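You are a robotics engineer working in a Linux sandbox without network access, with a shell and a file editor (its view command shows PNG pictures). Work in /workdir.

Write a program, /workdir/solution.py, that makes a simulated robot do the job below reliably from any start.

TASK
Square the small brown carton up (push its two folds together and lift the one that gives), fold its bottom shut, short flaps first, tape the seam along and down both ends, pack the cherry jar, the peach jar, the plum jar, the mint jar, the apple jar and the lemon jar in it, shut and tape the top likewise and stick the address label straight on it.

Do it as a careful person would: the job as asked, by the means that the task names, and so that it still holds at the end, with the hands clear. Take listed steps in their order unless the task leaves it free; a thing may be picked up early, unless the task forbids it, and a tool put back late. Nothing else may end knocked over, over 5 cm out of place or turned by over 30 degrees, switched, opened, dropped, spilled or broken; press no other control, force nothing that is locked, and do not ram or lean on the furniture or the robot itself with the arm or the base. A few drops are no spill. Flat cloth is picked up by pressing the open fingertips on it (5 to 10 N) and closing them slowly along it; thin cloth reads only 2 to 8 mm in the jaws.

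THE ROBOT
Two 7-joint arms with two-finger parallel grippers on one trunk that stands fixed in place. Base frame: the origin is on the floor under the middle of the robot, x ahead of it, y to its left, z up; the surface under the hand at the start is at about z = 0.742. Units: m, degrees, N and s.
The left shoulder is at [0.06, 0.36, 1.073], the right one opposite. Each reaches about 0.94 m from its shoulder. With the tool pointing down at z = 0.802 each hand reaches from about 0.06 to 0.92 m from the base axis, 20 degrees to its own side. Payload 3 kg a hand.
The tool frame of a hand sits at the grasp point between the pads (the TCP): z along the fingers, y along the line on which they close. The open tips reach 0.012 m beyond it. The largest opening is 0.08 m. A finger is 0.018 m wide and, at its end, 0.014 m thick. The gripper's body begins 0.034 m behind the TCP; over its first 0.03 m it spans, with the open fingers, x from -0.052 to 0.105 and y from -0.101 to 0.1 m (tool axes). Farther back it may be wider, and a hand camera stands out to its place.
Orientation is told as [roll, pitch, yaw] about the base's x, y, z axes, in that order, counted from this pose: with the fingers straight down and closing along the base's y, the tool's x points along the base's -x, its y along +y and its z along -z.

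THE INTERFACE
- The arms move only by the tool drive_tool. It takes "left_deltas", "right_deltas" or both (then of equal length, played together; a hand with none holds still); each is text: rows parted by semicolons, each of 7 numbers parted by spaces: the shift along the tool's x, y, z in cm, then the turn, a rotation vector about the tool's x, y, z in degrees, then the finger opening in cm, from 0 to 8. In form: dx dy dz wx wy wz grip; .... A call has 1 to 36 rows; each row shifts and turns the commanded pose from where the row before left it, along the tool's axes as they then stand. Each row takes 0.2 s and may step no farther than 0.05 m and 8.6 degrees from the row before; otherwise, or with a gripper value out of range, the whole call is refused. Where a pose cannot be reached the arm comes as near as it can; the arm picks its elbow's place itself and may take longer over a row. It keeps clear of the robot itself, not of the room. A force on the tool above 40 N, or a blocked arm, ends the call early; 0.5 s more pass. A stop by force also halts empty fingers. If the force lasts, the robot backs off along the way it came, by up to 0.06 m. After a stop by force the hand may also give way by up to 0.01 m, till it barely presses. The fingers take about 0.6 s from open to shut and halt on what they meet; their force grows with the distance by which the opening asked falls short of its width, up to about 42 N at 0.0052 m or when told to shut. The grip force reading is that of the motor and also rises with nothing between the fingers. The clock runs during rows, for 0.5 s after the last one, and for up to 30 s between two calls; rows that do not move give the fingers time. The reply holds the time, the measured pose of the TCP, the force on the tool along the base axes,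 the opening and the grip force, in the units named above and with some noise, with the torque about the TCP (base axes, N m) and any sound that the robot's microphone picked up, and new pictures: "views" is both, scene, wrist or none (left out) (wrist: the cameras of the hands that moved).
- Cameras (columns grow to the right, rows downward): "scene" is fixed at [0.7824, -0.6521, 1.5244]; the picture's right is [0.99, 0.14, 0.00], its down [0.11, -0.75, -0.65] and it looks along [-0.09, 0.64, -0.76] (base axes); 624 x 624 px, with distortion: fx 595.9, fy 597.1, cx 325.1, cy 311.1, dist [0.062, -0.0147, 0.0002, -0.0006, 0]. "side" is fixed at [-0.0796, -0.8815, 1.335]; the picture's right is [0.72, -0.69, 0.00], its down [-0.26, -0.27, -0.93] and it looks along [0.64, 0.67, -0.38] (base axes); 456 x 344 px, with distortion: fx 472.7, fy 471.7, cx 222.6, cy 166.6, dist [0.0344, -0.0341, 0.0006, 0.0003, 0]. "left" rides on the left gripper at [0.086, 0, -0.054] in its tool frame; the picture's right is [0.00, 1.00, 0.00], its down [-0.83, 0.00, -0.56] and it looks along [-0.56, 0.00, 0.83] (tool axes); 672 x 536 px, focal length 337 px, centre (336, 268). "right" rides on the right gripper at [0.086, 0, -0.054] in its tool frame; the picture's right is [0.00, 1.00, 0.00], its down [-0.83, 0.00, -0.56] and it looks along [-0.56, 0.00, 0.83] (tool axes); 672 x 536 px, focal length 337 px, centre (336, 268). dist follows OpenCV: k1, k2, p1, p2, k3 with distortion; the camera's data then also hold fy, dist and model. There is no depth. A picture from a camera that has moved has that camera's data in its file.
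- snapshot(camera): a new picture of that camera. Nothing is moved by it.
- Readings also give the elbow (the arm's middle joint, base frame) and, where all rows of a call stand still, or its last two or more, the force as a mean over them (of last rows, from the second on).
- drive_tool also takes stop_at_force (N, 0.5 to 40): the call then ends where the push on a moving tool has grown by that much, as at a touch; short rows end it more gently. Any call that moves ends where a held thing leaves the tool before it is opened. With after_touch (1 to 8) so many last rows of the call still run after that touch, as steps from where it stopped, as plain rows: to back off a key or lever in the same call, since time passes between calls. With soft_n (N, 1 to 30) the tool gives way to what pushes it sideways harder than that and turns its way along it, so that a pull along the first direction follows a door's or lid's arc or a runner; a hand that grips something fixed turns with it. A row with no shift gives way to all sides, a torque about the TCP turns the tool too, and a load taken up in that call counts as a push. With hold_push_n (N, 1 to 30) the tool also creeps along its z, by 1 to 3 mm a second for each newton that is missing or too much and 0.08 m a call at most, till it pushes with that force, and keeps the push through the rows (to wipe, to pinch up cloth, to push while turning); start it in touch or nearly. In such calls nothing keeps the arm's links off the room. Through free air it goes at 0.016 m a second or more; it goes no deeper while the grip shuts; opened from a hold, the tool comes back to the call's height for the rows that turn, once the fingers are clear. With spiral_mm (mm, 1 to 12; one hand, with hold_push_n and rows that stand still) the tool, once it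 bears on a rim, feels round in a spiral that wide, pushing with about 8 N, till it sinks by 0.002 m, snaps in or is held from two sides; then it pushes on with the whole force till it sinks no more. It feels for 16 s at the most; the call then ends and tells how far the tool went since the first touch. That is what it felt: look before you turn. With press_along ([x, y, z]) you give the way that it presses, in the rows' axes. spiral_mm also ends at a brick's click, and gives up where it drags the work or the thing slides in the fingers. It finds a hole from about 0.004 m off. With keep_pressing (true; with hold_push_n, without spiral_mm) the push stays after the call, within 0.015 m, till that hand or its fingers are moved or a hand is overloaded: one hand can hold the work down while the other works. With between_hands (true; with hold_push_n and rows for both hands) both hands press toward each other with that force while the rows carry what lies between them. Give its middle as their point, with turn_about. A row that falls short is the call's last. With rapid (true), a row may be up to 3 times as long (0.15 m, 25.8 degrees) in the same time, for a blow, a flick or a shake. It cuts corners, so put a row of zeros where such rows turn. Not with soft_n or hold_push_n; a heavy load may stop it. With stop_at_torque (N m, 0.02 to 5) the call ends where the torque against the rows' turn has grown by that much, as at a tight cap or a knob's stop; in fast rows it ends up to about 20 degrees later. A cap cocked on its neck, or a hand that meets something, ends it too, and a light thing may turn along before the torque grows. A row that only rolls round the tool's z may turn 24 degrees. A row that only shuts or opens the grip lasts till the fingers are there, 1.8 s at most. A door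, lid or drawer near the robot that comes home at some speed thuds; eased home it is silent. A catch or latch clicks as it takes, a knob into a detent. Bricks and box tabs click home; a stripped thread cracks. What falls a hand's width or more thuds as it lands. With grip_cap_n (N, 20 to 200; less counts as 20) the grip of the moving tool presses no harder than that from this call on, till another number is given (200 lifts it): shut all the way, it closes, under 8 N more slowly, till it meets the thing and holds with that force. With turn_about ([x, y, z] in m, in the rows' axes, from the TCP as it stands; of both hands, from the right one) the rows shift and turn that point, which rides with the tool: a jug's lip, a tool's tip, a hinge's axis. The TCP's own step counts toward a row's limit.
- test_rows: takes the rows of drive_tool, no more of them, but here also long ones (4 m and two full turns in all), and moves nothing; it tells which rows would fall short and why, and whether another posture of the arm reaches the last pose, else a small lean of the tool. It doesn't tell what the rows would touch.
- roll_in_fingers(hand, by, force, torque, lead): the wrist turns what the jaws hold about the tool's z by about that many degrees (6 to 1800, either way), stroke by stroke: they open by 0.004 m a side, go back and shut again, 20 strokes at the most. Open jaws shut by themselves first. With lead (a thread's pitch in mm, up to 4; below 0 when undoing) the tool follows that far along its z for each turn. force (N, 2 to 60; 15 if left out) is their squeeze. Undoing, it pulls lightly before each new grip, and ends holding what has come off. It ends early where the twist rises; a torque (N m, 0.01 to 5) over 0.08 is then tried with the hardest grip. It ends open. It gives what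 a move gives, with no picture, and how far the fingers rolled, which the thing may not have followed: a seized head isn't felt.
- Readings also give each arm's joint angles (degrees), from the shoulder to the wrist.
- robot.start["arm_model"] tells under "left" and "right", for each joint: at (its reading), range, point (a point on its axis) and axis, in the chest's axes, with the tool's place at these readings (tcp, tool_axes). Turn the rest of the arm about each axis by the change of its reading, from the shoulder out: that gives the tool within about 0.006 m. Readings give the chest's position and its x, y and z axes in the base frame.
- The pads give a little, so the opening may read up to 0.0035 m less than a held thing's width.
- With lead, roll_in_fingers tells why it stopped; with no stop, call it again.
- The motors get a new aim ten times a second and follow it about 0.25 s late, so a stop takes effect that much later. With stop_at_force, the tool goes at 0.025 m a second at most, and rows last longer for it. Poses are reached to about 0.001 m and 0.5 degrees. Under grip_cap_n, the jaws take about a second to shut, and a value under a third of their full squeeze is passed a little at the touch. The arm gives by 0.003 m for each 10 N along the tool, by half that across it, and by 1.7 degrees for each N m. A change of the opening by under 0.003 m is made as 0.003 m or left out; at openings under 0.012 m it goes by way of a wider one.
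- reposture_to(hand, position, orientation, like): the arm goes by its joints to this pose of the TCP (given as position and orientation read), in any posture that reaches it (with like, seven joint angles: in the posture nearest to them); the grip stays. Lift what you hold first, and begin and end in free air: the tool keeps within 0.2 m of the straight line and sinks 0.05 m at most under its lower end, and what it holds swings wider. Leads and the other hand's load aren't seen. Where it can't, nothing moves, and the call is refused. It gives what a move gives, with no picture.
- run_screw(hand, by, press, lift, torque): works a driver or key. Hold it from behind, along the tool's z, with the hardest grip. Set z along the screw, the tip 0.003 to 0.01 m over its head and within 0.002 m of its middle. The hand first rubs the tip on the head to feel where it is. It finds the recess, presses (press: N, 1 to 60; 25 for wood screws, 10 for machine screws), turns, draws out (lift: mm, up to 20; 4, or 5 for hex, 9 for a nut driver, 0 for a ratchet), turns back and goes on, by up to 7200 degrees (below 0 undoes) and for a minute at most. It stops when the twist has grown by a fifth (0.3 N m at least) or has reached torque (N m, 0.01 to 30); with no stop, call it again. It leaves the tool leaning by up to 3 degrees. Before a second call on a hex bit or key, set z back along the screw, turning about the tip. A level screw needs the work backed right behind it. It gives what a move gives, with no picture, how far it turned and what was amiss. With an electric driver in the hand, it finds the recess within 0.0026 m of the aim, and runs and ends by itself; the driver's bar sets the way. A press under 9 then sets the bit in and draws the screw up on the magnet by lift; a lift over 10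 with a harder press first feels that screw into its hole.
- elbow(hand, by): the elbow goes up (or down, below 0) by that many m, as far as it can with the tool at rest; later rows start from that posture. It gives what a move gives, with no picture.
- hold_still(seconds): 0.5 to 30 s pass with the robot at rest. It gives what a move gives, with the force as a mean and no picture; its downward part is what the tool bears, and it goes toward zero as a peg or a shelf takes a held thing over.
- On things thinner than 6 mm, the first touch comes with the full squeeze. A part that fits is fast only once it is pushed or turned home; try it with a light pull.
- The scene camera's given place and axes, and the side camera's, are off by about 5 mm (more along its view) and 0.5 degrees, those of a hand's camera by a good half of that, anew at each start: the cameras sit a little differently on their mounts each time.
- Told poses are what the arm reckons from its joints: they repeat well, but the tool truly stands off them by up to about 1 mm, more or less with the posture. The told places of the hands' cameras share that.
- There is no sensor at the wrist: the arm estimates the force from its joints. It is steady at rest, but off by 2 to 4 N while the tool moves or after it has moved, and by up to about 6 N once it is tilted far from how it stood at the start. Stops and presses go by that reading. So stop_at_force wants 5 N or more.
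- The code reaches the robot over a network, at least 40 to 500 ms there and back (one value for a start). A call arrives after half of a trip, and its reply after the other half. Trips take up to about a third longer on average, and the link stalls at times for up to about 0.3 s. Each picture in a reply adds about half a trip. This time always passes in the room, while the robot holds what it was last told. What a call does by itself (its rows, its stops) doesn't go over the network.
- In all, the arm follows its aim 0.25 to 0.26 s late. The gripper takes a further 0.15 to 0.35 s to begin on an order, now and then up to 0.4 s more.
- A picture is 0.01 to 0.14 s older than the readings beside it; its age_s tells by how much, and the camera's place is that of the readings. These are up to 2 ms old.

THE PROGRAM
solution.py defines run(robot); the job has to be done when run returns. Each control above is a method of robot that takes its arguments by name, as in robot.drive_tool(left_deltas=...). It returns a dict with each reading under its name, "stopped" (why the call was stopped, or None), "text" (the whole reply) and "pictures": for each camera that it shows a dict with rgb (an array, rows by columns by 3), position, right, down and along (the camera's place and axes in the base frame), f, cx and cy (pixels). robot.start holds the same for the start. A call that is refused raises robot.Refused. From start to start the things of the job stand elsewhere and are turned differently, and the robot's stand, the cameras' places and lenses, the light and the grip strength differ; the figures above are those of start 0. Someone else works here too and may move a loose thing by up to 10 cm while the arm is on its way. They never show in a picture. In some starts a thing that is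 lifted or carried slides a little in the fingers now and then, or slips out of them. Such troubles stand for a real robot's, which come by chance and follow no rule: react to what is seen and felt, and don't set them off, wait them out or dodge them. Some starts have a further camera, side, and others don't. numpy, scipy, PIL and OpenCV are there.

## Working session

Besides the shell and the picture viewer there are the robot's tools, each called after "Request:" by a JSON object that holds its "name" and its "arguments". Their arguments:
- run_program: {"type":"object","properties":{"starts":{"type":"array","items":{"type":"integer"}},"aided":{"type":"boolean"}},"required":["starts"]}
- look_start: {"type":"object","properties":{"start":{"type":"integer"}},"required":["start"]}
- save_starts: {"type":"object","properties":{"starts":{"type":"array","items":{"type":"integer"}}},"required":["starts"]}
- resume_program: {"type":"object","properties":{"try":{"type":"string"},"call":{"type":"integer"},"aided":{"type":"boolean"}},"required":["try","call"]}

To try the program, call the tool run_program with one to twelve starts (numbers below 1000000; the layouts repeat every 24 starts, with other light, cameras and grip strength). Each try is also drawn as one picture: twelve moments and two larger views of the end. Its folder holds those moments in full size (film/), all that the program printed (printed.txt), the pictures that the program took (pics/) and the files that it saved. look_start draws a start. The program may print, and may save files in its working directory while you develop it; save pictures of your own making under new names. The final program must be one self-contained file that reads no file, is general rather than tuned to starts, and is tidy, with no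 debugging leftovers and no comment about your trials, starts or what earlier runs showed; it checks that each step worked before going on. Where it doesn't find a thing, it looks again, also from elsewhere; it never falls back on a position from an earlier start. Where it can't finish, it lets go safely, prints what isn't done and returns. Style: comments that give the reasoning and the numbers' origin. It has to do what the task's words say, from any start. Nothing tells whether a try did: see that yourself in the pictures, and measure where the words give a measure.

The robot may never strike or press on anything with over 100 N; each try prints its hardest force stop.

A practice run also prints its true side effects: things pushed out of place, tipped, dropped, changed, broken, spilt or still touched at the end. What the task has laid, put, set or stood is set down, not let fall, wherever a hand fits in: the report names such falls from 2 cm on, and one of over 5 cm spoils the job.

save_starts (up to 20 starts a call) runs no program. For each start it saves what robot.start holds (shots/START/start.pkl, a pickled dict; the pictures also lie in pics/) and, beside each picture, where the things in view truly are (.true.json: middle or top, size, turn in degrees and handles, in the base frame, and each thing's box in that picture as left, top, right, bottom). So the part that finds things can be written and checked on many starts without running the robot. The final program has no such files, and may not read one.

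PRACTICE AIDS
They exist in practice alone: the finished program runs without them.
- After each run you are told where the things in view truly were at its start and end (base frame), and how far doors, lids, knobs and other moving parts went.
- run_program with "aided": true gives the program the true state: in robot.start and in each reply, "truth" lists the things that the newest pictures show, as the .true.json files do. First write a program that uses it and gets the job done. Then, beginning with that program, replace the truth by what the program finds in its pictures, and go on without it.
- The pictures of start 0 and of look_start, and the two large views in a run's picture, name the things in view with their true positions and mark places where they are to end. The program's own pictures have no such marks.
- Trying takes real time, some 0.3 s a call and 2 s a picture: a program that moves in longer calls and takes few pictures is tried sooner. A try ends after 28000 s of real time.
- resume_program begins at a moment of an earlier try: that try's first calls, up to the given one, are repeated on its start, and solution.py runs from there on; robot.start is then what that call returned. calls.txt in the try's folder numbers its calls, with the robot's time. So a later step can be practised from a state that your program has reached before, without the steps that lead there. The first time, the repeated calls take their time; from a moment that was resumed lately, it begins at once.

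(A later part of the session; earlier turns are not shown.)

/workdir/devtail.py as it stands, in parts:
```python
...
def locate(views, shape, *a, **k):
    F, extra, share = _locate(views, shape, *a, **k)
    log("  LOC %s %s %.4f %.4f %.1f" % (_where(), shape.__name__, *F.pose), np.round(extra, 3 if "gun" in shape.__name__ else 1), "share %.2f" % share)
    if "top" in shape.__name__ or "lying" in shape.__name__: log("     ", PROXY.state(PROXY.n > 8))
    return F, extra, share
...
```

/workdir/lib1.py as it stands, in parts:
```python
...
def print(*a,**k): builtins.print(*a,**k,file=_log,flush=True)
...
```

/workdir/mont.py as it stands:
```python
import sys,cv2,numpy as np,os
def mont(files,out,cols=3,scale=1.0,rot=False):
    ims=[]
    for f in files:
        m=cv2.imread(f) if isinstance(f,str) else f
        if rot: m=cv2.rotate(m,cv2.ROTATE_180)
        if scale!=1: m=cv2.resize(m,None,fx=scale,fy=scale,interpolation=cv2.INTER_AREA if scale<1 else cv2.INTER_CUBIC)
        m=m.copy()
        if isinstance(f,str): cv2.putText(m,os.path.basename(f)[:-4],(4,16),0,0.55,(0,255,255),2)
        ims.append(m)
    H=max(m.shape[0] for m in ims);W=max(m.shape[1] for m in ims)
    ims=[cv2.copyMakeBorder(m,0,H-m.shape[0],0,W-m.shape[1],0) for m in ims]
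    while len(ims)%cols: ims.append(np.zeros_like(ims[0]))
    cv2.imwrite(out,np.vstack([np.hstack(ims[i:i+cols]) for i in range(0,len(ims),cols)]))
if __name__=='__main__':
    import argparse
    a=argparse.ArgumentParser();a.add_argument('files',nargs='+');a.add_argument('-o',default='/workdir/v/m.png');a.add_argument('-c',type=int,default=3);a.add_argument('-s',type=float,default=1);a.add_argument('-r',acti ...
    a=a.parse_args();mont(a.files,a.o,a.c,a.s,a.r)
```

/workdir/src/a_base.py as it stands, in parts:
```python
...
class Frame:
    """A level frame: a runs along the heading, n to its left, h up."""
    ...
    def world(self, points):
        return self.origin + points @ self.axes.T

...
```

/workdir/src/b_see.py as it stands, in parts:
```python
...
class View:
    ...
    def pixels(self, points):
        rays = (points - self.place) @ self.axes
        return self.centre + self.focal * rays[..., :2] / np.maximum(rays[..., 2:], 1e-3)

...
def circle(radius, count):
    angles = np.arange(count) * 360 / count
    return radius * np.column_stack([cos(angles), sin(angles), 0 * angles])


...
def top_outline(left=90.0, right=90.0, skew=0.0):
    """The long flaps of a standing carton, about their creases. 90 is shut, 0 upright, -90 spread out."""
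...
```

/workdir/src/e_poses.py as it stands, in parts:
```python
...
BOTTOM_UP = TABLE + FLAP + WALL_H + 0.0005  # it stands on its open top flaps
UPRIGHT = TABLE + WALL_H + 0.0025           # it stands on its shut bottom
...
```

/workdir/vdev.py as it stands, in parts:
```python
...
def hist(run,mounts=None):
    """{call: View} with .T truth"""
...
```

View /workdir/runs/057_start2/film.png

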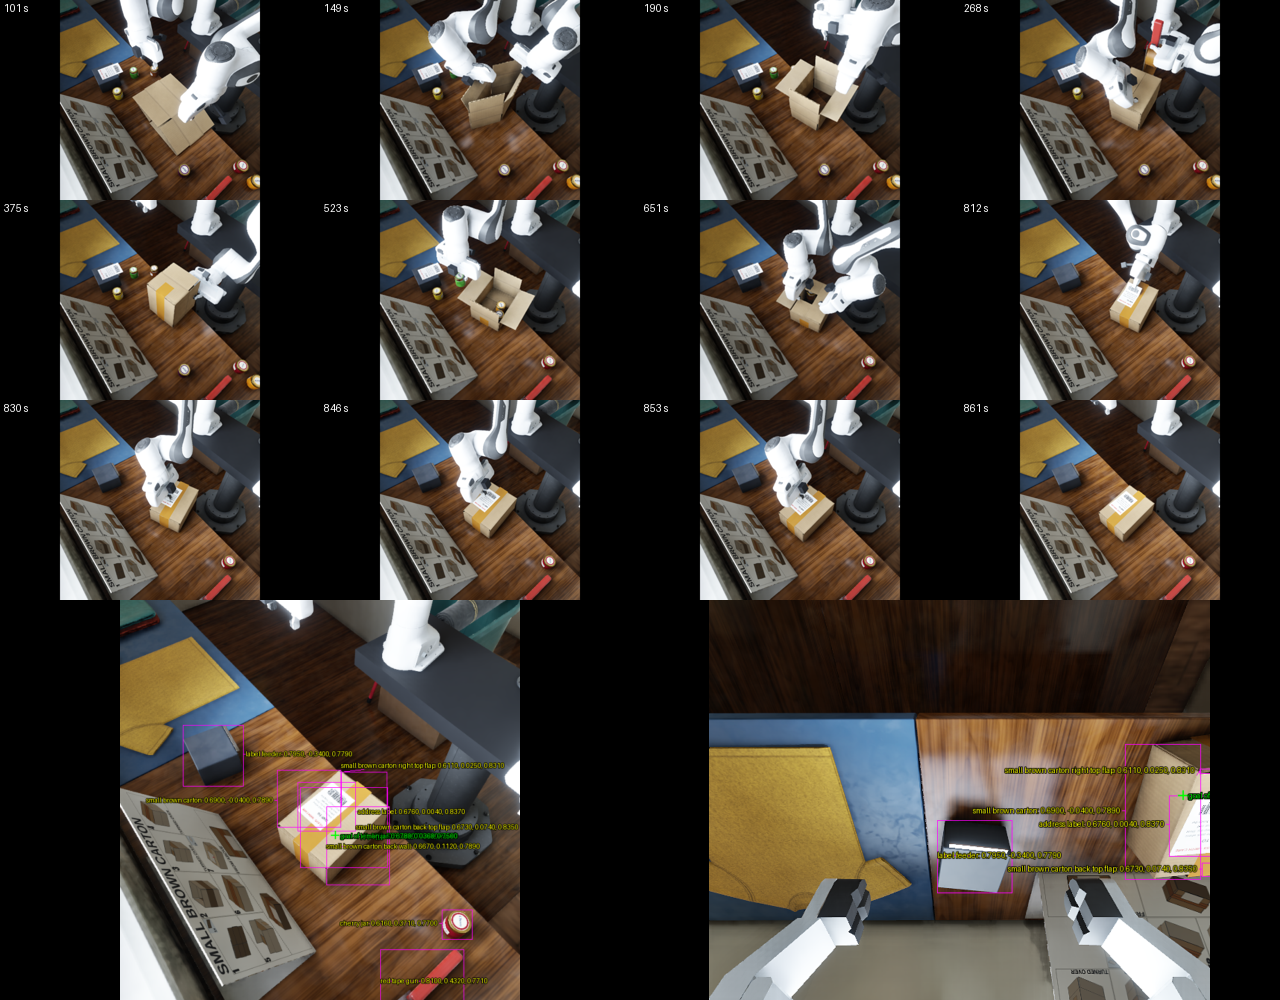

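```bash
cd /workdir; grep -n "cherr" runs/056_start2/log.txt | cut -c1-330;  Q=1 ./C 056_start2 "STEP 8" "/STEP 9/" | tail -n +43; ls runs/056_start2/film runs/057_start2/film
```

```text
26:    cherr 0.590,0.414,0.770 peach 0.590,0.485,0.770 plum  0.786,0.284,0.770 mint  0.660,-0.287,0.770 apple 0.563,-0.226,0.770 lemon 0.804,-0.218,0.770 addre 0.769,-0.336,0.817 y-98.0 t0 red t 0.717,0.417,0.771 y1.0 t0
37:    cherr 0.590,0.414,0.770 peach 0.590,0.485,0.770 plum  0.786,0.284,0.770 mint  0.660,-0.287,0.770 apple 0.563,-0.226,0.770 lemon 0.804,-0.218,0.770 addre 0.769,-0.336,0.817 y-98.0 t0 red t 0.717,0.417,0.771 y1.0 t0
60:    cherr 0.590,0.414,0.770 peach 0.590,0.485,0.770 plum  0.786,0.284,0.770 mint  0.660,-0.287,0.770 apple 0.563,-0.226,0.770 lemon 0.804,-0.218,0.770 addre 0.769,-0.336,0.817 y-98.0 t0 red t 0.717,0.417,0.771 y1.0 t0
109:    cherr 0.590,0.414,0.770 peach 0.590,0.485,0.770 plum  0.786,0.284,0.770 mint  0.660,-0.287,0.770 apple 0.563,-0.226,0.770 lemon 0.804,-0.218,0.770 addre 0.769,-0.336,0.817 y-98.0 t0 red t 0.717,0.415,0.771 y1.0 t0
130:    cherr 0.590,0.414,0.770 peach 0.590,0.485,0.770 plum  0.786,0.284,0.770 mint  0.660,-0.287,0.770 apple 0.563,-0.226,0.770 lemon 0.804,-0.218,0.770 addre 0.769,-0.336,0.817 y-98.0 t0 red t 0.717,0.415,0.771 y1.0 t0
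141:    cherr 0.590,0.414,0.770 peach 0.590,0.485,0.770 plum  0.786,0.284,0.770 mint  0.660,-0.287,0.770 apple 0.563,-0.226,0.770 lemon 0.804,-0.218,0.770 addre 0.769,-0.336,0.817 y-98.0 t0 red t 0.717,0.415,0.771 y1.0 t0
249:    cherr 0.620,-0.001,0.774 peach 0.601,0.050,0.774 plum  0.641,0.089,0.777 mint  0.661,0.028,0.777 apple 0.580,-0.040,0.777 lemon 0.558,0.020,0.777 addre 0.769,-0.336,0.817 y-98.0 t0 red t 0.717,0.415,0.771 y1.0 t0
272:    cherr 0.621,-0.002,0.773 peach 0.602,0.049,0.773 plum  0.641,0.089,0.777 mint  0.661,0.028,0.777 apple 0.581,-0.040,0.777 lemon 0.558,0.020,0.777 addre 0.769,-0.336,0.817 y-98.0 t0 red t 0.717,0.415,0.771 y1.0 t0
326:    cherr 0.622,-0.001,0.773 peach 0.602,0.050,0.773 plum  0.641,0.089,0.777 mint  0.662,0.028,0.777 apple 0.582,-0.040,0.777 lemon 0.559,0.020,0.777 addre 0.769,-0.336,0.817 y-98.0 t0 red t 0.717,0.414,0.771 y1.0 t0
360:    cherr 0.676,0.009,0.773 peach 0.669,0.063,0.773 plum  0.716,0.091,0.777 mint  0.722,0.028,0.777 apple 0.629,-0.019,0.777 lemon 0.620,0.045,0.777 addre 0.675,0.000,0.837 y-84.0 t0 red t 0.717,0.414,0.771 y1.0 t0
232 :1337  |l .653,.053,.894 lag 0.4,-0.6,-0.9 g44.6 
233 :1338  |l .653,.054,.812 lag 0.6,-0.2,-1.7 g44.6 
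234 :1339  |l .653,.053,.808 lag 0.7,-0.6,0.2 g44.6 
235 :1342  |l .653,.053,.808 lag 0.7,-0.6,0.2 g54.7 
236 :1343  |l .653,.053,.832 lag 0.6,-0.4,-1.2 g54.7 
237 :1345  |l .668,.012,.807 lag 0.2,0.2,-1.3 g0.0 
238 :1346  |l .654,.051,.807 lag 0.3,0.1,-1.0 g0.0 
239 :1347  |l .656,.044,.836 lag 0.3,-0.2,-2.4 g0.0 
240 :1348  |l .649,.036,.943 lag 0.5,-0.4,-1.7 g63.6 
241 :801  |l .649,.036,.979 lag 0.6,-0.4,-0.8 g63.6 
242 :803 RP |l .520,.369,1.070 lag 0.3,1.1,0.0 g63.6 
243 :966  |r .520,-.360,1.070 lag 0.7,0.6,0.1 g63.6 
244 :961  |r .659,-.284,.931 lag -0.0,1.8,-0.7 g63.6 
245 :975  |r .659,-.285,.858 lag -0.0,1.0,-0.4 g63.6 
  JARS min -0.8,1.5
247 :980  |r .658,-.285,.801 lag -0.9,0.8,-0.9 g63.6 
248 :981  |r .659,-.284,.801 lag -0.5,1.1,-0.7 g45.1 
249 :984  |r .659,-.284,.822 lag -0.4,1.3,0.1 g45.1 
250 :1335  |r .659,-.284,.932 lag -0.2,1.2,-0.2 g45.1 
251 :961  |r .711,-.119,.943 lag -0.7,2.2,-1.4 g45.1 
252 :1337  |r .660,.028,.894 lag -2.8,1.8,-0.4 g45.1 
253 :1338  |r .661,.027,.813 lag -2.2,1.2,-1.1 g45.1 
254 :1339  |r .660,.027,.809 lag -2.6,1.5,0.7 g45.1 
255 :1342  |r .660,.027,.807 lag -2.9,1.1,-0.9 g54.0 
256 :1343  |r .660,.027,.832 lag -3.2,1.3,-1.2 g54.0 
257 :1348  |r .645,.037,.943 lag -3.2,0.9,-1.6 g64.1 
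258 :966  |r .645,.037,.943 lag -3.0,1.1,-1.6 g64.1 
259 :961  |r .560,-.224,.932 lag -1.1,0.8,-0.4 g64.1 
260 :975  |r .561,-.224,.857 lag -0.4,0.7,-0.8 g64.1 
  JARS app -0.5,1.5
262 :980  |r .562,-.224,.801 lag -0.9,0.4,-0.7 g64.1 
263 :981  |r .562,-.224,.801 lag -0.9,0.4,-0.6 g44.9 
264 :984  |r .561,-.224,.821 lag -1.5,0.3,-0.8 g44.9 
265 :1335  |r .561,-.224,.931 lag -1.2,0.9,-0.9 g44.9 
266 :961  |r .626,-.151,.944 lag -1.6,1.1,-1.0 g44.9 
267 :1337  |r .567,-.007,.893 lag -2.4,1.2,-1.4 g44.9 
268 :1338  |r .567,-.007,.813 lag -2.4,1.4,-1.3 g44.9 
269 :1339  |r .567,-.007,.809 lag -2.1,1.5,0.7 g44.9 
270 :1342  |r .567,-.007,.809 lag -2.1,1.6,0.7 g54.0 
271 :1343  |r .567,-.008,.831 lag -2.6,0.6,-1.7 g54.0 
272 :1345  |r .551,.034,.807 lag -2.7,0.7,-0.8 g0.0 
273 :1346  |r .566,-.005,.807 lag -1.8,0.5,-1.0 g0.0 
274 :1347  |r .564,.002,.836 lag -2.1,0.8,-1.6 g0.0 
275 :1348  |r .571,.010,.944 lag -2.3,0.9,-0.6 g63.6 
276 :966  |r .571,.010,.943 lag -2.5,1.0,-1.1 g63.6 
277 :961  |r .803,-.214,.931 lag -0.2,2.7,-1.2 g63.6 
278 :975  |r .802,-.214,.856 lag -0.6,2.4,-1.7 g63.6 
  JARS lem -0.9,1.8
280 :980  |r .802,-.214,.800 lag -0.8,2.2,-1.7 g63.6 
281 :981  |r .802,-.214,.800 lag -0.8,2.0,-1.6 g45.1 
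282 :984  |r .802,-.214,.820 lag -0.9,2.2,-1.7 g45.1 
283 :1335  |r .803,-.214,.930 lag -0.2,2.4,-1.5 g45.1 
284 :961  |r .626,-.152,.943 lag -1.7,0.8,-1.2 g45.1 
285 :1337  |r .556,.021,.893 lag -2.4,1.1,-1.1 g45.1 
286 :1338  |r .556,.020,.813 lag -2.3,0.7,-1.4 g45.1 
287 :1339  |r .557,.020,.808 lag -1.9,0.4,-0.2 g45.1 
288 :1342  |r .557,.020,.807 lag -1.8,0.6,-1.3 g54.0 
289 :1343  |r .556,.020,.831 lag -2.6,0.3,-1.8 g54.0 
290 :1348  |r .572,.009,.943 lag -1.3,0.1,-1.4 g64.1 
291 :809 RP |r .659,-.109,.995 lag -0.3,0.2,0.1 g64.1 
292 :809 RP |l .563,.153,.995 lag 0.6,-0.6,0.0 g63.6 
293 :896  |l .566,.145,.985 lag -0.3,0.8,0.0 g79.7 |r .656,-.100,.984 lag -0.0,-0.1,-0.2 g79.9 
  LOC find_box:885 top_outline .6102 .0230 20.3 [-81.  -81.8   1.4] share 0.75
      TRUTH box .6120 .0215 .7890 psi 20.6 age 5 ctn [.638, -0.05, .789] y-159.0 t90 frbo 90 leto -1 frto -82 rito 1 riwa 90 bato -84 bawa 90
    TRUTH box .6120 .0215 .7890 psi 20.6 age 6 ctn [.638, -0.05, .789] y-159.0 t90 frbo 90 leto -1 frto -82 rito 1 riwa 90 bato -84 bawa 90
== STEP 9 fold the top shut (call 297, t 607)
runs/056_start2/film:
00_101s.png
01_124s.png
02_180s.png
03_209s.png
04_239s.png
05_335s.png
06_375s.png
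07_477s.png
08_589s.png
09_660s.png
10_811s.png
11_842s.png

runs/057_start2/film:
00_101s.png
01_149s.png
02_190s.png
03_268s.png
04_375s.png
05_523s.png
06_651s.png
07_812s.png
08_830s.png
09_846s.png
10_853s.png
11_861s.png
```

View /workdir/runs/056_start2/film.png

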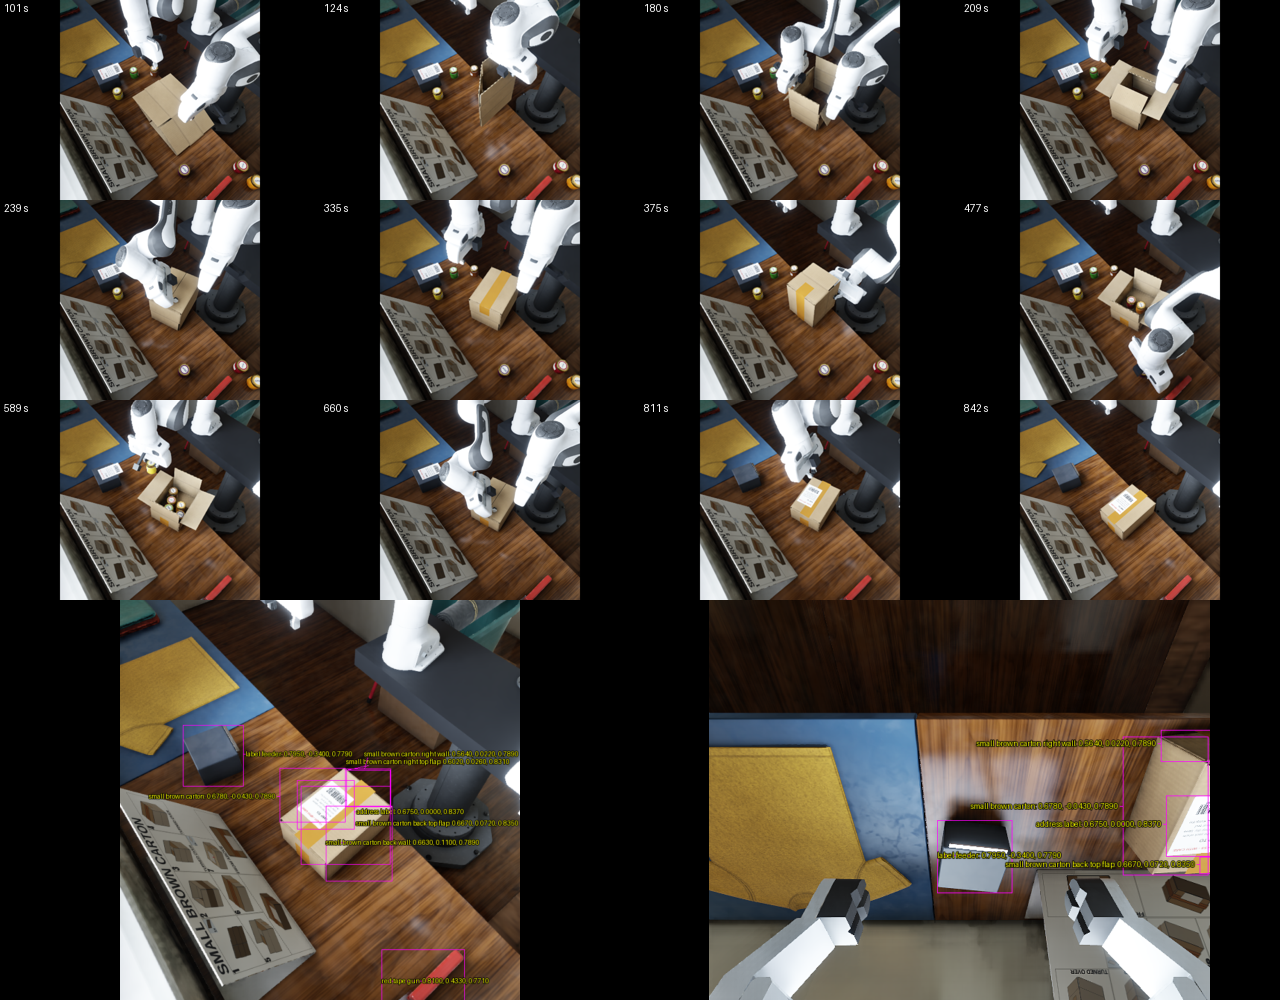

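```bash
cd /workdir; python3 - <<'E'
from PIL import Image
f=['04_375s','05_523s','06_651s']
ims=[Image.open(f'runs/057_start2/film/{x}.png') for x in f]
W=sum(i.width for i in ims); m=Image.new('RGB',(W,ims[0].height))
x=0
for i in ims: m.paste(i,(x,0)); x+=i.width
m.save('v/m.png'); print(m.size)
E
cat runs/057_start2/printed.txt | head; grep -n "cherr" runs/057_start2/log.txt | cut -c1-330
```

```text
(1920, 400)
50:    cherr 0.616,0.371,0.770 peach 0.676,0.066,0.773 plum  0.724,0.096,0.777 mint  0.731,0.035,0.777 apple 0.635,-0.018,0.777 lemon 0.625,0.046,0.777 addre 0.676,0.004,0.837 y-84.0 t0 red t 0.717,0.413,0.771 y1.0 t0
```

View /workdir/v/m.png

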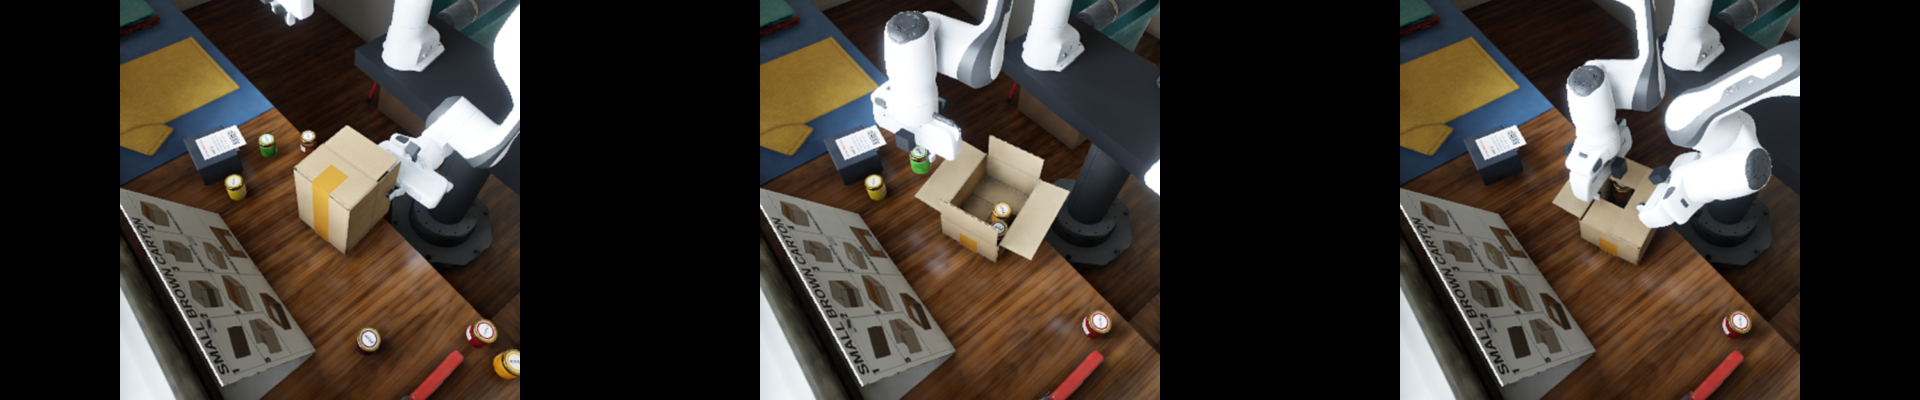

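```bash
cd /workdir; for d in runs/05[2-6]_*; do echo "# $d"; grep -E "JARS|take_jar:.*\|.*g6|STEP" $d/log.txt | grep -E "JARS|STEP 8" | cut -c1-70 | tr '\n' ';' | cut -c1-420; echo; done; cat vdev.py; sed -n 1,80p fake.py
```

```text
# runs/052_start0
  JARS;  JARS che 0.0,-0.2;  JARS;  JARS che 0.2,-0.2;  JARS che 0.1,-0.6;  JARS app 0.7,-0.4;  JARS;  JARS pea 0.3,-0.2 plu 0.5,-0.4;  JARS;  JARS pea 0.2,-0.4 plu -0.0,-0.4;  JARS;  JARS plu 0.2,-0.6 pea 0.3,-0.5;  JARS;

# runs/052_start1
  JARS che 0.2,1.4 pea 0.0,1.1;  JARS pea -0.1,0.8;  JARS lem 1.3,0.9;  JARS app 1.4,1.1;

# runs/052_start7
  JARS che -0.4,-0.5;  JARS app -0.9,-1.1;  JARS plu -0.6,-1.0 pea -0.8,-0.2;  JARS plu -0.1,-0.6;  JARS min 0.4,-0.9;

# runs/053_start0
  JARS pea 0.2,-0.4;  JARS pea 0.3,-0.4 che 0.8,-0.4;  JARS che 0.3,-0.5;  JARS app 0.6,-0.1;  JARS pea 0.7,-0.7;  JARS plu 0.5,-0.6;  JARS lem 1.0,-0.0;  JARS;  JARS;  JARS app 1.0,0.1;

# runs/053_start1
  JARS che -0.0,1.5 pea -0.1,1.2;  JARS pea -0.0,1.3;  JARS lem 2.1,0.5;  JARS app 1.7,0.9;  JARS app 1.5,1.0;  JARS app 1.5,1.0;

# runs/053_start7
  JARS che 0.0,-0.3;  JARS app -1.1,-1.1;  JARS pea -0.5,0.0 plu -0.3,-0.8;  JARS plu -0.2,-0.7;  JARS min -0.2,-0.5;  JARS pea -0.8,-0.7 che -0.7,-0.1;  JARS che -1.0,-0.3 pea -1.0,-0.8;  JARS che -0.8,-0.2 pea -1.0,-0.8;

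# runs/054_start2
  JARS che -0.8,-0.2;  JARS plu -2.7,-0.0 pea -1.0,-0.7;  JARS plu -1.6,2.0;  JARS plu -1.4,2.5;

# runs/054_start5
  JARS pea -0.1,-0.2;  JARS app -0.9,-1.6 lem -0.8,-2.0;  JARS che -1.0,-0.3;  JARS lem -0.7,-1.0;  JARS plu -0.7,-0.6;  JARS;  JARS;

# runs/054_start7
  JARS che -0.1,-0.4;  JARS app -1.0,-1.2;  JARS plu -0.0,-1.1 pea -0.6,-0.3;  JARS plu 0.1,-0.6;  JARS min 0.1,-0.5;  JARS che -0.7,-0.4 pea -0.9,-0.3;  JARS pea -0.9,-0.6 che -0.7,-0.5;

# runs/055_start2

# runs/056_start2
== STEP 8 pack the jars (call 190, t 403);  JARS che -0.2,-0.6;  JARS pea 0.2,0.1;  JARS plu -1.4,-0.4;  JARS min -0.8,1.5;  JARS app -0.5,1.5;  JARS lem -0.9,1.8;

"""offline access to saved pictures as View objects"""
import sys,glob,json,pickle,cv2,numpy as np
def build(parts=None):
    return ''.join(open(f).read() for f in sorted(glob.glob('/workdir/src/*.py')))
exec(build())
np.set_printoptions(precision=4,suppress=True,linewidth=200)
def finger_hulls(p,R,g):
    F=np.array([(x,y,z) for x in(-.013,.013) for y,z in((-.004,.016),(.018,.016),(.03,-.02),(.03,-.05),(-.004,-.05))])
    return [p+((F+[0,g/2,0])*[1,s,1])@R.T for s in(1,-1)]
def loadv(path,g=0.08,mount=np.zeros(6)):
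    c=json.load(open(path+'.json')); c['rgb']=cv2.imread(path+'.png')[:,:,::-1].copy()
    A=np.column_stack([c['right'],c['down'],c['along']]); C=np.column_stack([(0,1,0),(-.827,0,-.563),(-.563,0,.827)]); R=A@np.linalg.inv(C); p=np.array(c['position'])-R@(0.086,0,-0.054)
    return View(path.split('_')[-1],c,finger_hulls(p,R,g),mount)
def survey(s):
    d=glob.glob(f'/workdir/runs/051_start{s}')[0]
    return [loadv(f[:-4]) for f in sorted(glob.glob(d+'/pics/*t.png'))],pickle.load(open(d+'/truth.pkl','rb'))
NAMES='cherry peach plum mint apple lemon'.split()
from mont import mont
def show(views,outlines=(),out='/workdir/v/m.png',cols=3,scale=0.7,rot=True):
    ims=[]
    for v in views:
        m=np.ascontiguousarray(np.nan_to_num(v.rgb,nan=60).astype(np.uint8)[...,::-1])
        for P in outlines:
            for u in v.pixels(P): cv2.circle(m,(int(np.clip(u[0],-99,999)),int(np.clip(u[1],-99,999))),1,(255,255,0),-1)
        ims.append(m)
    mont(ims,out,cols=cols,scale=scale,rot=rot)
def unpack(o):
    if isinstance(o,tuple) and o and isinstance(o[0],str): return {"F":Frame,"P":Pose}[o[0]](*o[1:])
    if isinstance(o,dict): return {k:unpack(v) for k,v in o.items()}
    return o
def ckpt(run,i=None):
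    f=sorted(glob.glob(f'/workdir/runs/{run}/ck*.pkl'),key=lambda f:int(f.split('ck')[-1][:-4]))[-1] if i is None else f'/workdir/runs/{run}/ck{i}.pkl'
    return unpack(pickle.load(open(f,'rb')))
def hist(run,mounts=None):
    """{call: View} with .T truth"""
    H=pickle.load(open(f'/workdir/runs/{run}/hist.pkl','rb')); files=[f for f in sorted(glob.glob(f'/workdir/runs/{run}/pics/*t.png')) if not f.split('/')[-1].startswith('000')][-len(H):]
    mounts=mounts or ckpt(run)['arms']['mounts']; out={}
    for (n,cam,rep,T),f in zip(H,files):
        assert f.endswith(cam+'.png')
        c=json.load(open(f[:-4]+'.json')); c['rgb']=cv2.imread(f)[:,:,::-1].copy()
        class R: start=rep
        A=Arms(R); A.mounts=mounts; v=out[n]=A.view(cam,c); v.T=T; v.file=f; v.arms=A
    return out
"""offline kinematic run of the whole job on a surveyed layout. fake.py [-v] layouts..."""
import sys,os,glob,pickle,numpy as np
import sim
G={'__name__':'sol'}
exec(compile(''.join(open(f).read() for f in sorted(glob.glob('/workdir/src/*.py'))),'sol','exec'),G)
globals().update({k:v for k,v in G.items() if k[0]!='_'})
def unpack(o):
    if isinstance(o,tuple) and o and isinstance(o[0],str): return {"F":Frame,"P":Pose}[o[0]](*o[1:])
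    if isinstance(o,dict): return {k:unpack(v) for k,v in o.items()}
    return o
def stack():
    f=sys._getframe(); out=[]
    while f:
        if isinstance(f.f_locals.get('self'),Job) and f.f_code.co_name[0]!='<': out.append(f)
        f=f.f_back
    return out
class F2(sim.Fake):
    Refused=KeyError
    def measure(s,m):
        st=stack(); names=[f.f_code.co_name for f in st]; s.extra=sim.GUN if any('home' in f.f_locals for f in st) and s.g['left']<0.01 else None
        super().measure(m); room=s.job.room
        but=[f.f_locals['name'] for f in st if 'name' in f.f_locals]
        for h in s.A:
            L,p,R,_=sim.links(s.A[h],s.q[h]); H=np.vstack(hand_parts(s.g[h]*100)[2 if 'take_gun' in names or 'tape' in names or 'take_label' in names else 0:])@R.T+p
            low=L[L[:,2]-L[:,3]<1.0]
            e=min([room.clearance(H,but)]+[room.clearance(l[None,:3],but)-l[3] for l in low])
            m[h[0]+'env']=min(m.get(h[0]+'env',9),e)
    def say(s,m,tag):
        f=stack()[0]; lim=dict(arms=.008,wall=.01,lim=.005,q4=.035,q6=.002,z=.008,env=.003)
        bad=['%s %d'%(k,v*1000) for k,v in m.items() if (k in lim and v<lim[k]) or (k not in lim and k[0] in tag[:2] and v<lim[k[1:]])]
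        if bad or 'FAIL' in tag or s.verbose:
            print('  %s:%d'%(f.f_code.co_name,f.f_lineno),tag,*(bad if not s.verbose else ['%s %d'%(k,v*1000) for k,v in m.items() if k in('arms','wall','lenv','renv')]+['!']*bool(bad)+bad),*[h[0]+str(np.round(s.q[h]).astype(int).tolist()).replace(' ','') for h in s.A if h[0] in tag[:2]])
def go(i,verbose=False,steps=range(1,12)):
    ck=unpack(pickle.load(open(f'/workdir/v/lay{i}.pkl','rb')))
    r=F2(wall=ck['room']['wall'],q={'left':[5,8,0,112,0,50,-85],'right':[15,8,0,112,0,50,-75]}); r.verbose=verbose
    job=r.job=Job(r); job.__dict__.update(ck['job']); job.room.__dict__.update(ck['room']); job.choose_work_place()
    A=job.arms
    A.look=lambda *h,**k:[]; job.holds_jar=lambda h:True
    job.room.notice_jars=lambda *a,**k:list(job.room.jars)
    def fl(views,angle,spread): job.angle=angle; return True
    job.find_lying=fl; job.find_box=lambda v,f,*a,**k:list(f)
    G['locate']=lambda views,shape,feat,z,near,*a,**k:(Frame(*near,z),[],1.0)
    def opening(h):
        n=stack()[0].f_code.co_name if stack() else ''
        return {'pinch_flap':0.0034,'take_gun':0.022}.get(n,r.g[h])
    A.opening=opening
    note=A.note
    def note2(*a,**k): note(*a,**k); A.sounds='rip snap'
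    A.note=note2
    def feel(pose_at,start,way):
        c=-0.12 if start<-0.1 else 0.12 if start>0.1 else 0.013
        A.go('left',pose_at(start),pose_at(c)); return c
    job.feel=feel
    pass
    print('LAYOUT',i,'work',job.work.pose.round(3),'flat',job.flat.pose.round(3),'wall %.3f'%job.room.wall,'gun',job.room.gun.pose.round(3),'label',job.room.label.pose.round(3))
    tj=job.take_jar
    def tj2(h,n,*a):
        o=tj(h,n,*a)
        if abs(o[0])>5: print('   grip',n,o,'yaw %.0f'%yaw_of(h,A.aim[h]),'free %.4f'%job.room.room_for((A.aim[h]-0.02*Z).opened(6.4),[n]))
        return o
    job.take_jar=tj2
    j0=dict(job.room.jars)
    for k,(name,step) in enumerate(job.steps()):
        if k==0 or k>max(steps): continue
        r.verbose=verbose and k in steps
        try: step()
        except Trouble as e: print('  TROUBLE',name,e); break
        if k==1: print('   parked',*['%s %.2f,%.2f>%.2f,%.2f'%(n[:2],*j0[n][:2],*p[:2]) for n,p in job.room.jars.items() if norm(p-j0[n])>0.001])
    return job
if __name__=='__main__':
    a=sys.argv[1:]; v='-v' in a; st=range(1,12)
    for x in a:
        if x.startswith('s'): st=eval('['+x[1:]+']')
    for i in a:
        if i.isdigit(): go(int(i),v,st)
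```

```bash
cd /workdir; grep -A1 "LOC find_box" runs/056_start2/log.txt | cut -c1-170; cat > t1.py <<'E'
from vdev import *
H=hist('056_start2'); print([(n,v.hand) for n,v in H.items()])
E
python3 t1.py
```

```text
  LOC find_box:885 top_outline 0.6093 0.0175 19.7 [-83.9 -83.1   1.5] share 0.71
      TRUTH box 0.6105 0.0180 0.8630 psi 19.7 age 0 ctn [0.636, -0.055, 0.863] y20.0 t90 lebo 0 frbo -83 lewa 89 babo -82 riwa 89 bawa 91 ribo 0
--
  LOC find_box:885 top_outline 0.6072 0.0180 22.1 [-79.3 -82.6  -1.9] share 0.74
      TRUTH box 0.6090 0.0180 0.8630 psi 22.0 age 0 ctn [0.639, -0.053, 0.863] y22.0 t90 lebo 62 frbo -83 lewa 91 babo -82 riwa 91 bawa 89 ribo 60
--
  LOC find_box:885 top_outline 0.6143 0.0180 22.9 [88.8 78.5 -1.7] share 0.98
      TRUTH box 0.6125 0.0175 0.8630 psi 22.8 age 0 ctn [0.643, -0.053, 0.863] y23.0 t90 lebo 90 frbo 90 lewa 90 babo 90 riwa 90 bawa 90 ribo 90
--
  LOC find_box:885 top_outline 0.6129 0.0186 23.4 [86.4 83.4 -0.1] share 0.74
      TRUTH box 0.6135 0.0190 0.8630 psi 23.1 age 0 ctn [0.644, -0.052, 0.863] y23.0 t90 lebo 90 frbo 90 lewa 90 babo 90 riwa 90 bawa 90 ribo 90
--
  LOC find_box:885 top_outline 0.6109 0.0226 20.2 [-80.8 -81.8   1.4] share 0.79
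      TRUTH box 0.6120 0.0215 0.7890 psi 20.6 age 8 ctn [0.638, -0.051, 0.789] y-160.0 t90 lewa 90 leto -1 frto -82 babo 90 rito 1 bato -83 bawa 90
--
  LOC find_box:885 top_outline 0.6102 0.0230 20.3 [-81.  -81.8   1.4] share 0.75
      TRUTH box 0.6120 0.0215 0.7890 psi 20.6 age 5 ctn [0.638, -0.05, 0.789] y-159.0 t90 frbo 90 leto -1 frto -82 rito 1 riwa 90 bato -84 bawa 90
--
  LOC find_box:885 top_outline 0.6105 0.0232 20.3 [-80.9 -81.8   1.5] share 0.77
      TRUTH box 0.6120 0.0215 0.7890 psi 20.6 age 0 ctn [0.638, -0.05, 0.789] y-159.0 t90 frbo 90 lewa 90 leto 57 frto -82 rito 58 riwa 90 bato -83 bawa 90
--
  LOC find_box:885 top_outline 0.6043 0.0189 20.8 [90.6 90.   5.5] share 1.00
      TRUTH box 0.6120 0.0220 0.7890 psi 20.8 age 4 ctn [0.639, -0.05, 0.789] y-159.0 t90 lebo 90 lewa 90 leto 90 frto 90 babo 90 rito 90 bato 90 bawa 90
--
  LOC find_box:885 top_outline 0.6113 0.0230 21.2 [83.8 81.   0.4] share 0.97
      TRUTH box 0.6125 0.0220 0.7890 psi 20.9 age 5 ctn [0.64, -0.05, 0.789] y-159.0 t90 frbo 90 leto 90 frto 90 babo 90 rito 90 riwa 90 bato 90 bawa 90
[(87, 'left'), (88, 'right'), (97, 'left'), (98, 'right'), (110, 'left'), (114, 'left'), (116, 'left'), (158, 'left'), (159, 'right'), (187, 'left'), (188, 'right'), (196, 'left'), (211, 'left'), (226, 'left'), (246, 'right'), (261, 'right'), (279, 'right'), (294, 'left'), (295, 'right'), (304, 'left'), (305, 'right'), (317, 'left'), (321, 'left'), (323, 'left'), (370, 'left'), (371, 'right'), (377, 'right'), (401, 'right')]
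```

```bash
cd /workdir; cat > t1.py <<'E'
from vdev import *
H=hist('056_start2')
outs=[];vs=[]
for n,prior,z,tr in ((110,(0.6072,0.018,22.1),BOTTOM_UP,(.6125,.0175,22.8)),(317,(0.6105,0.0232,20.3),UPRIGHT,(.612,.022,20.8))):
    for sp in ([8,8,3],[8,8,.1],[.1,.1,.1]):
        F,e,s=locate([H[n]],top_outline,cardness,z,prior,0.03,6,[90,90,0],sp); print(n,sp,F.pose-tr,e,s)
    vs.append(H[n]); outs.append(Frame(*tr,z).world(top_outline()[:,0]))
ims=[]
for v,P in zip(vs,outs):
    m=np.ascontiguousarray(np.nan_to_num(v.rgb,nan=60).astype(np.uint8)[...,::-1])
    for u in v.pixels(P): cv2.circle(m,(int(np.clip(u[0],-99,999)),int(np.clip(u[1],-99,999))),1,(255,255,0),-1)
    ims.append(m)
for n in (158,370):
    ims.append(np.ascontiguousarray(np.nan_to_num(H[n].rgb,nan=60).astype(np.uint8)[...,::-1]))
mont(ims,'v/m.png',cols=2,scale=1,rot=False)
E
python3 t1.py
```

```text
110 [8, 8, 3] [0.0065 0.0028 0.145 ] [88.8475 90.     -5.5777] 1.0
110 [8, 8, 0.1] [-0.0003 -0.0003  0.0651] [88.8404 90.     -0.0002] 1.0
110 [0.1, 0.1, 0.1] [-0.0004 -0.0004  0.0124] [89.9563 90.     -0.0002] 1.0
317 [8, 8, 3] [0.0064 0.0023 0.0465] [90.1717 90.     -5.69  ] 1.0
317 [8, 8, 0.1] [-0.0007 -0.0007 -0.0571] [90.2889 90.     -0.0004] 1.0
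317 [0.1, 0.1, 0.1] [-0.0007 -0.0007 -0.0376] [90.0015 90.     -0.0004] 1.0
```

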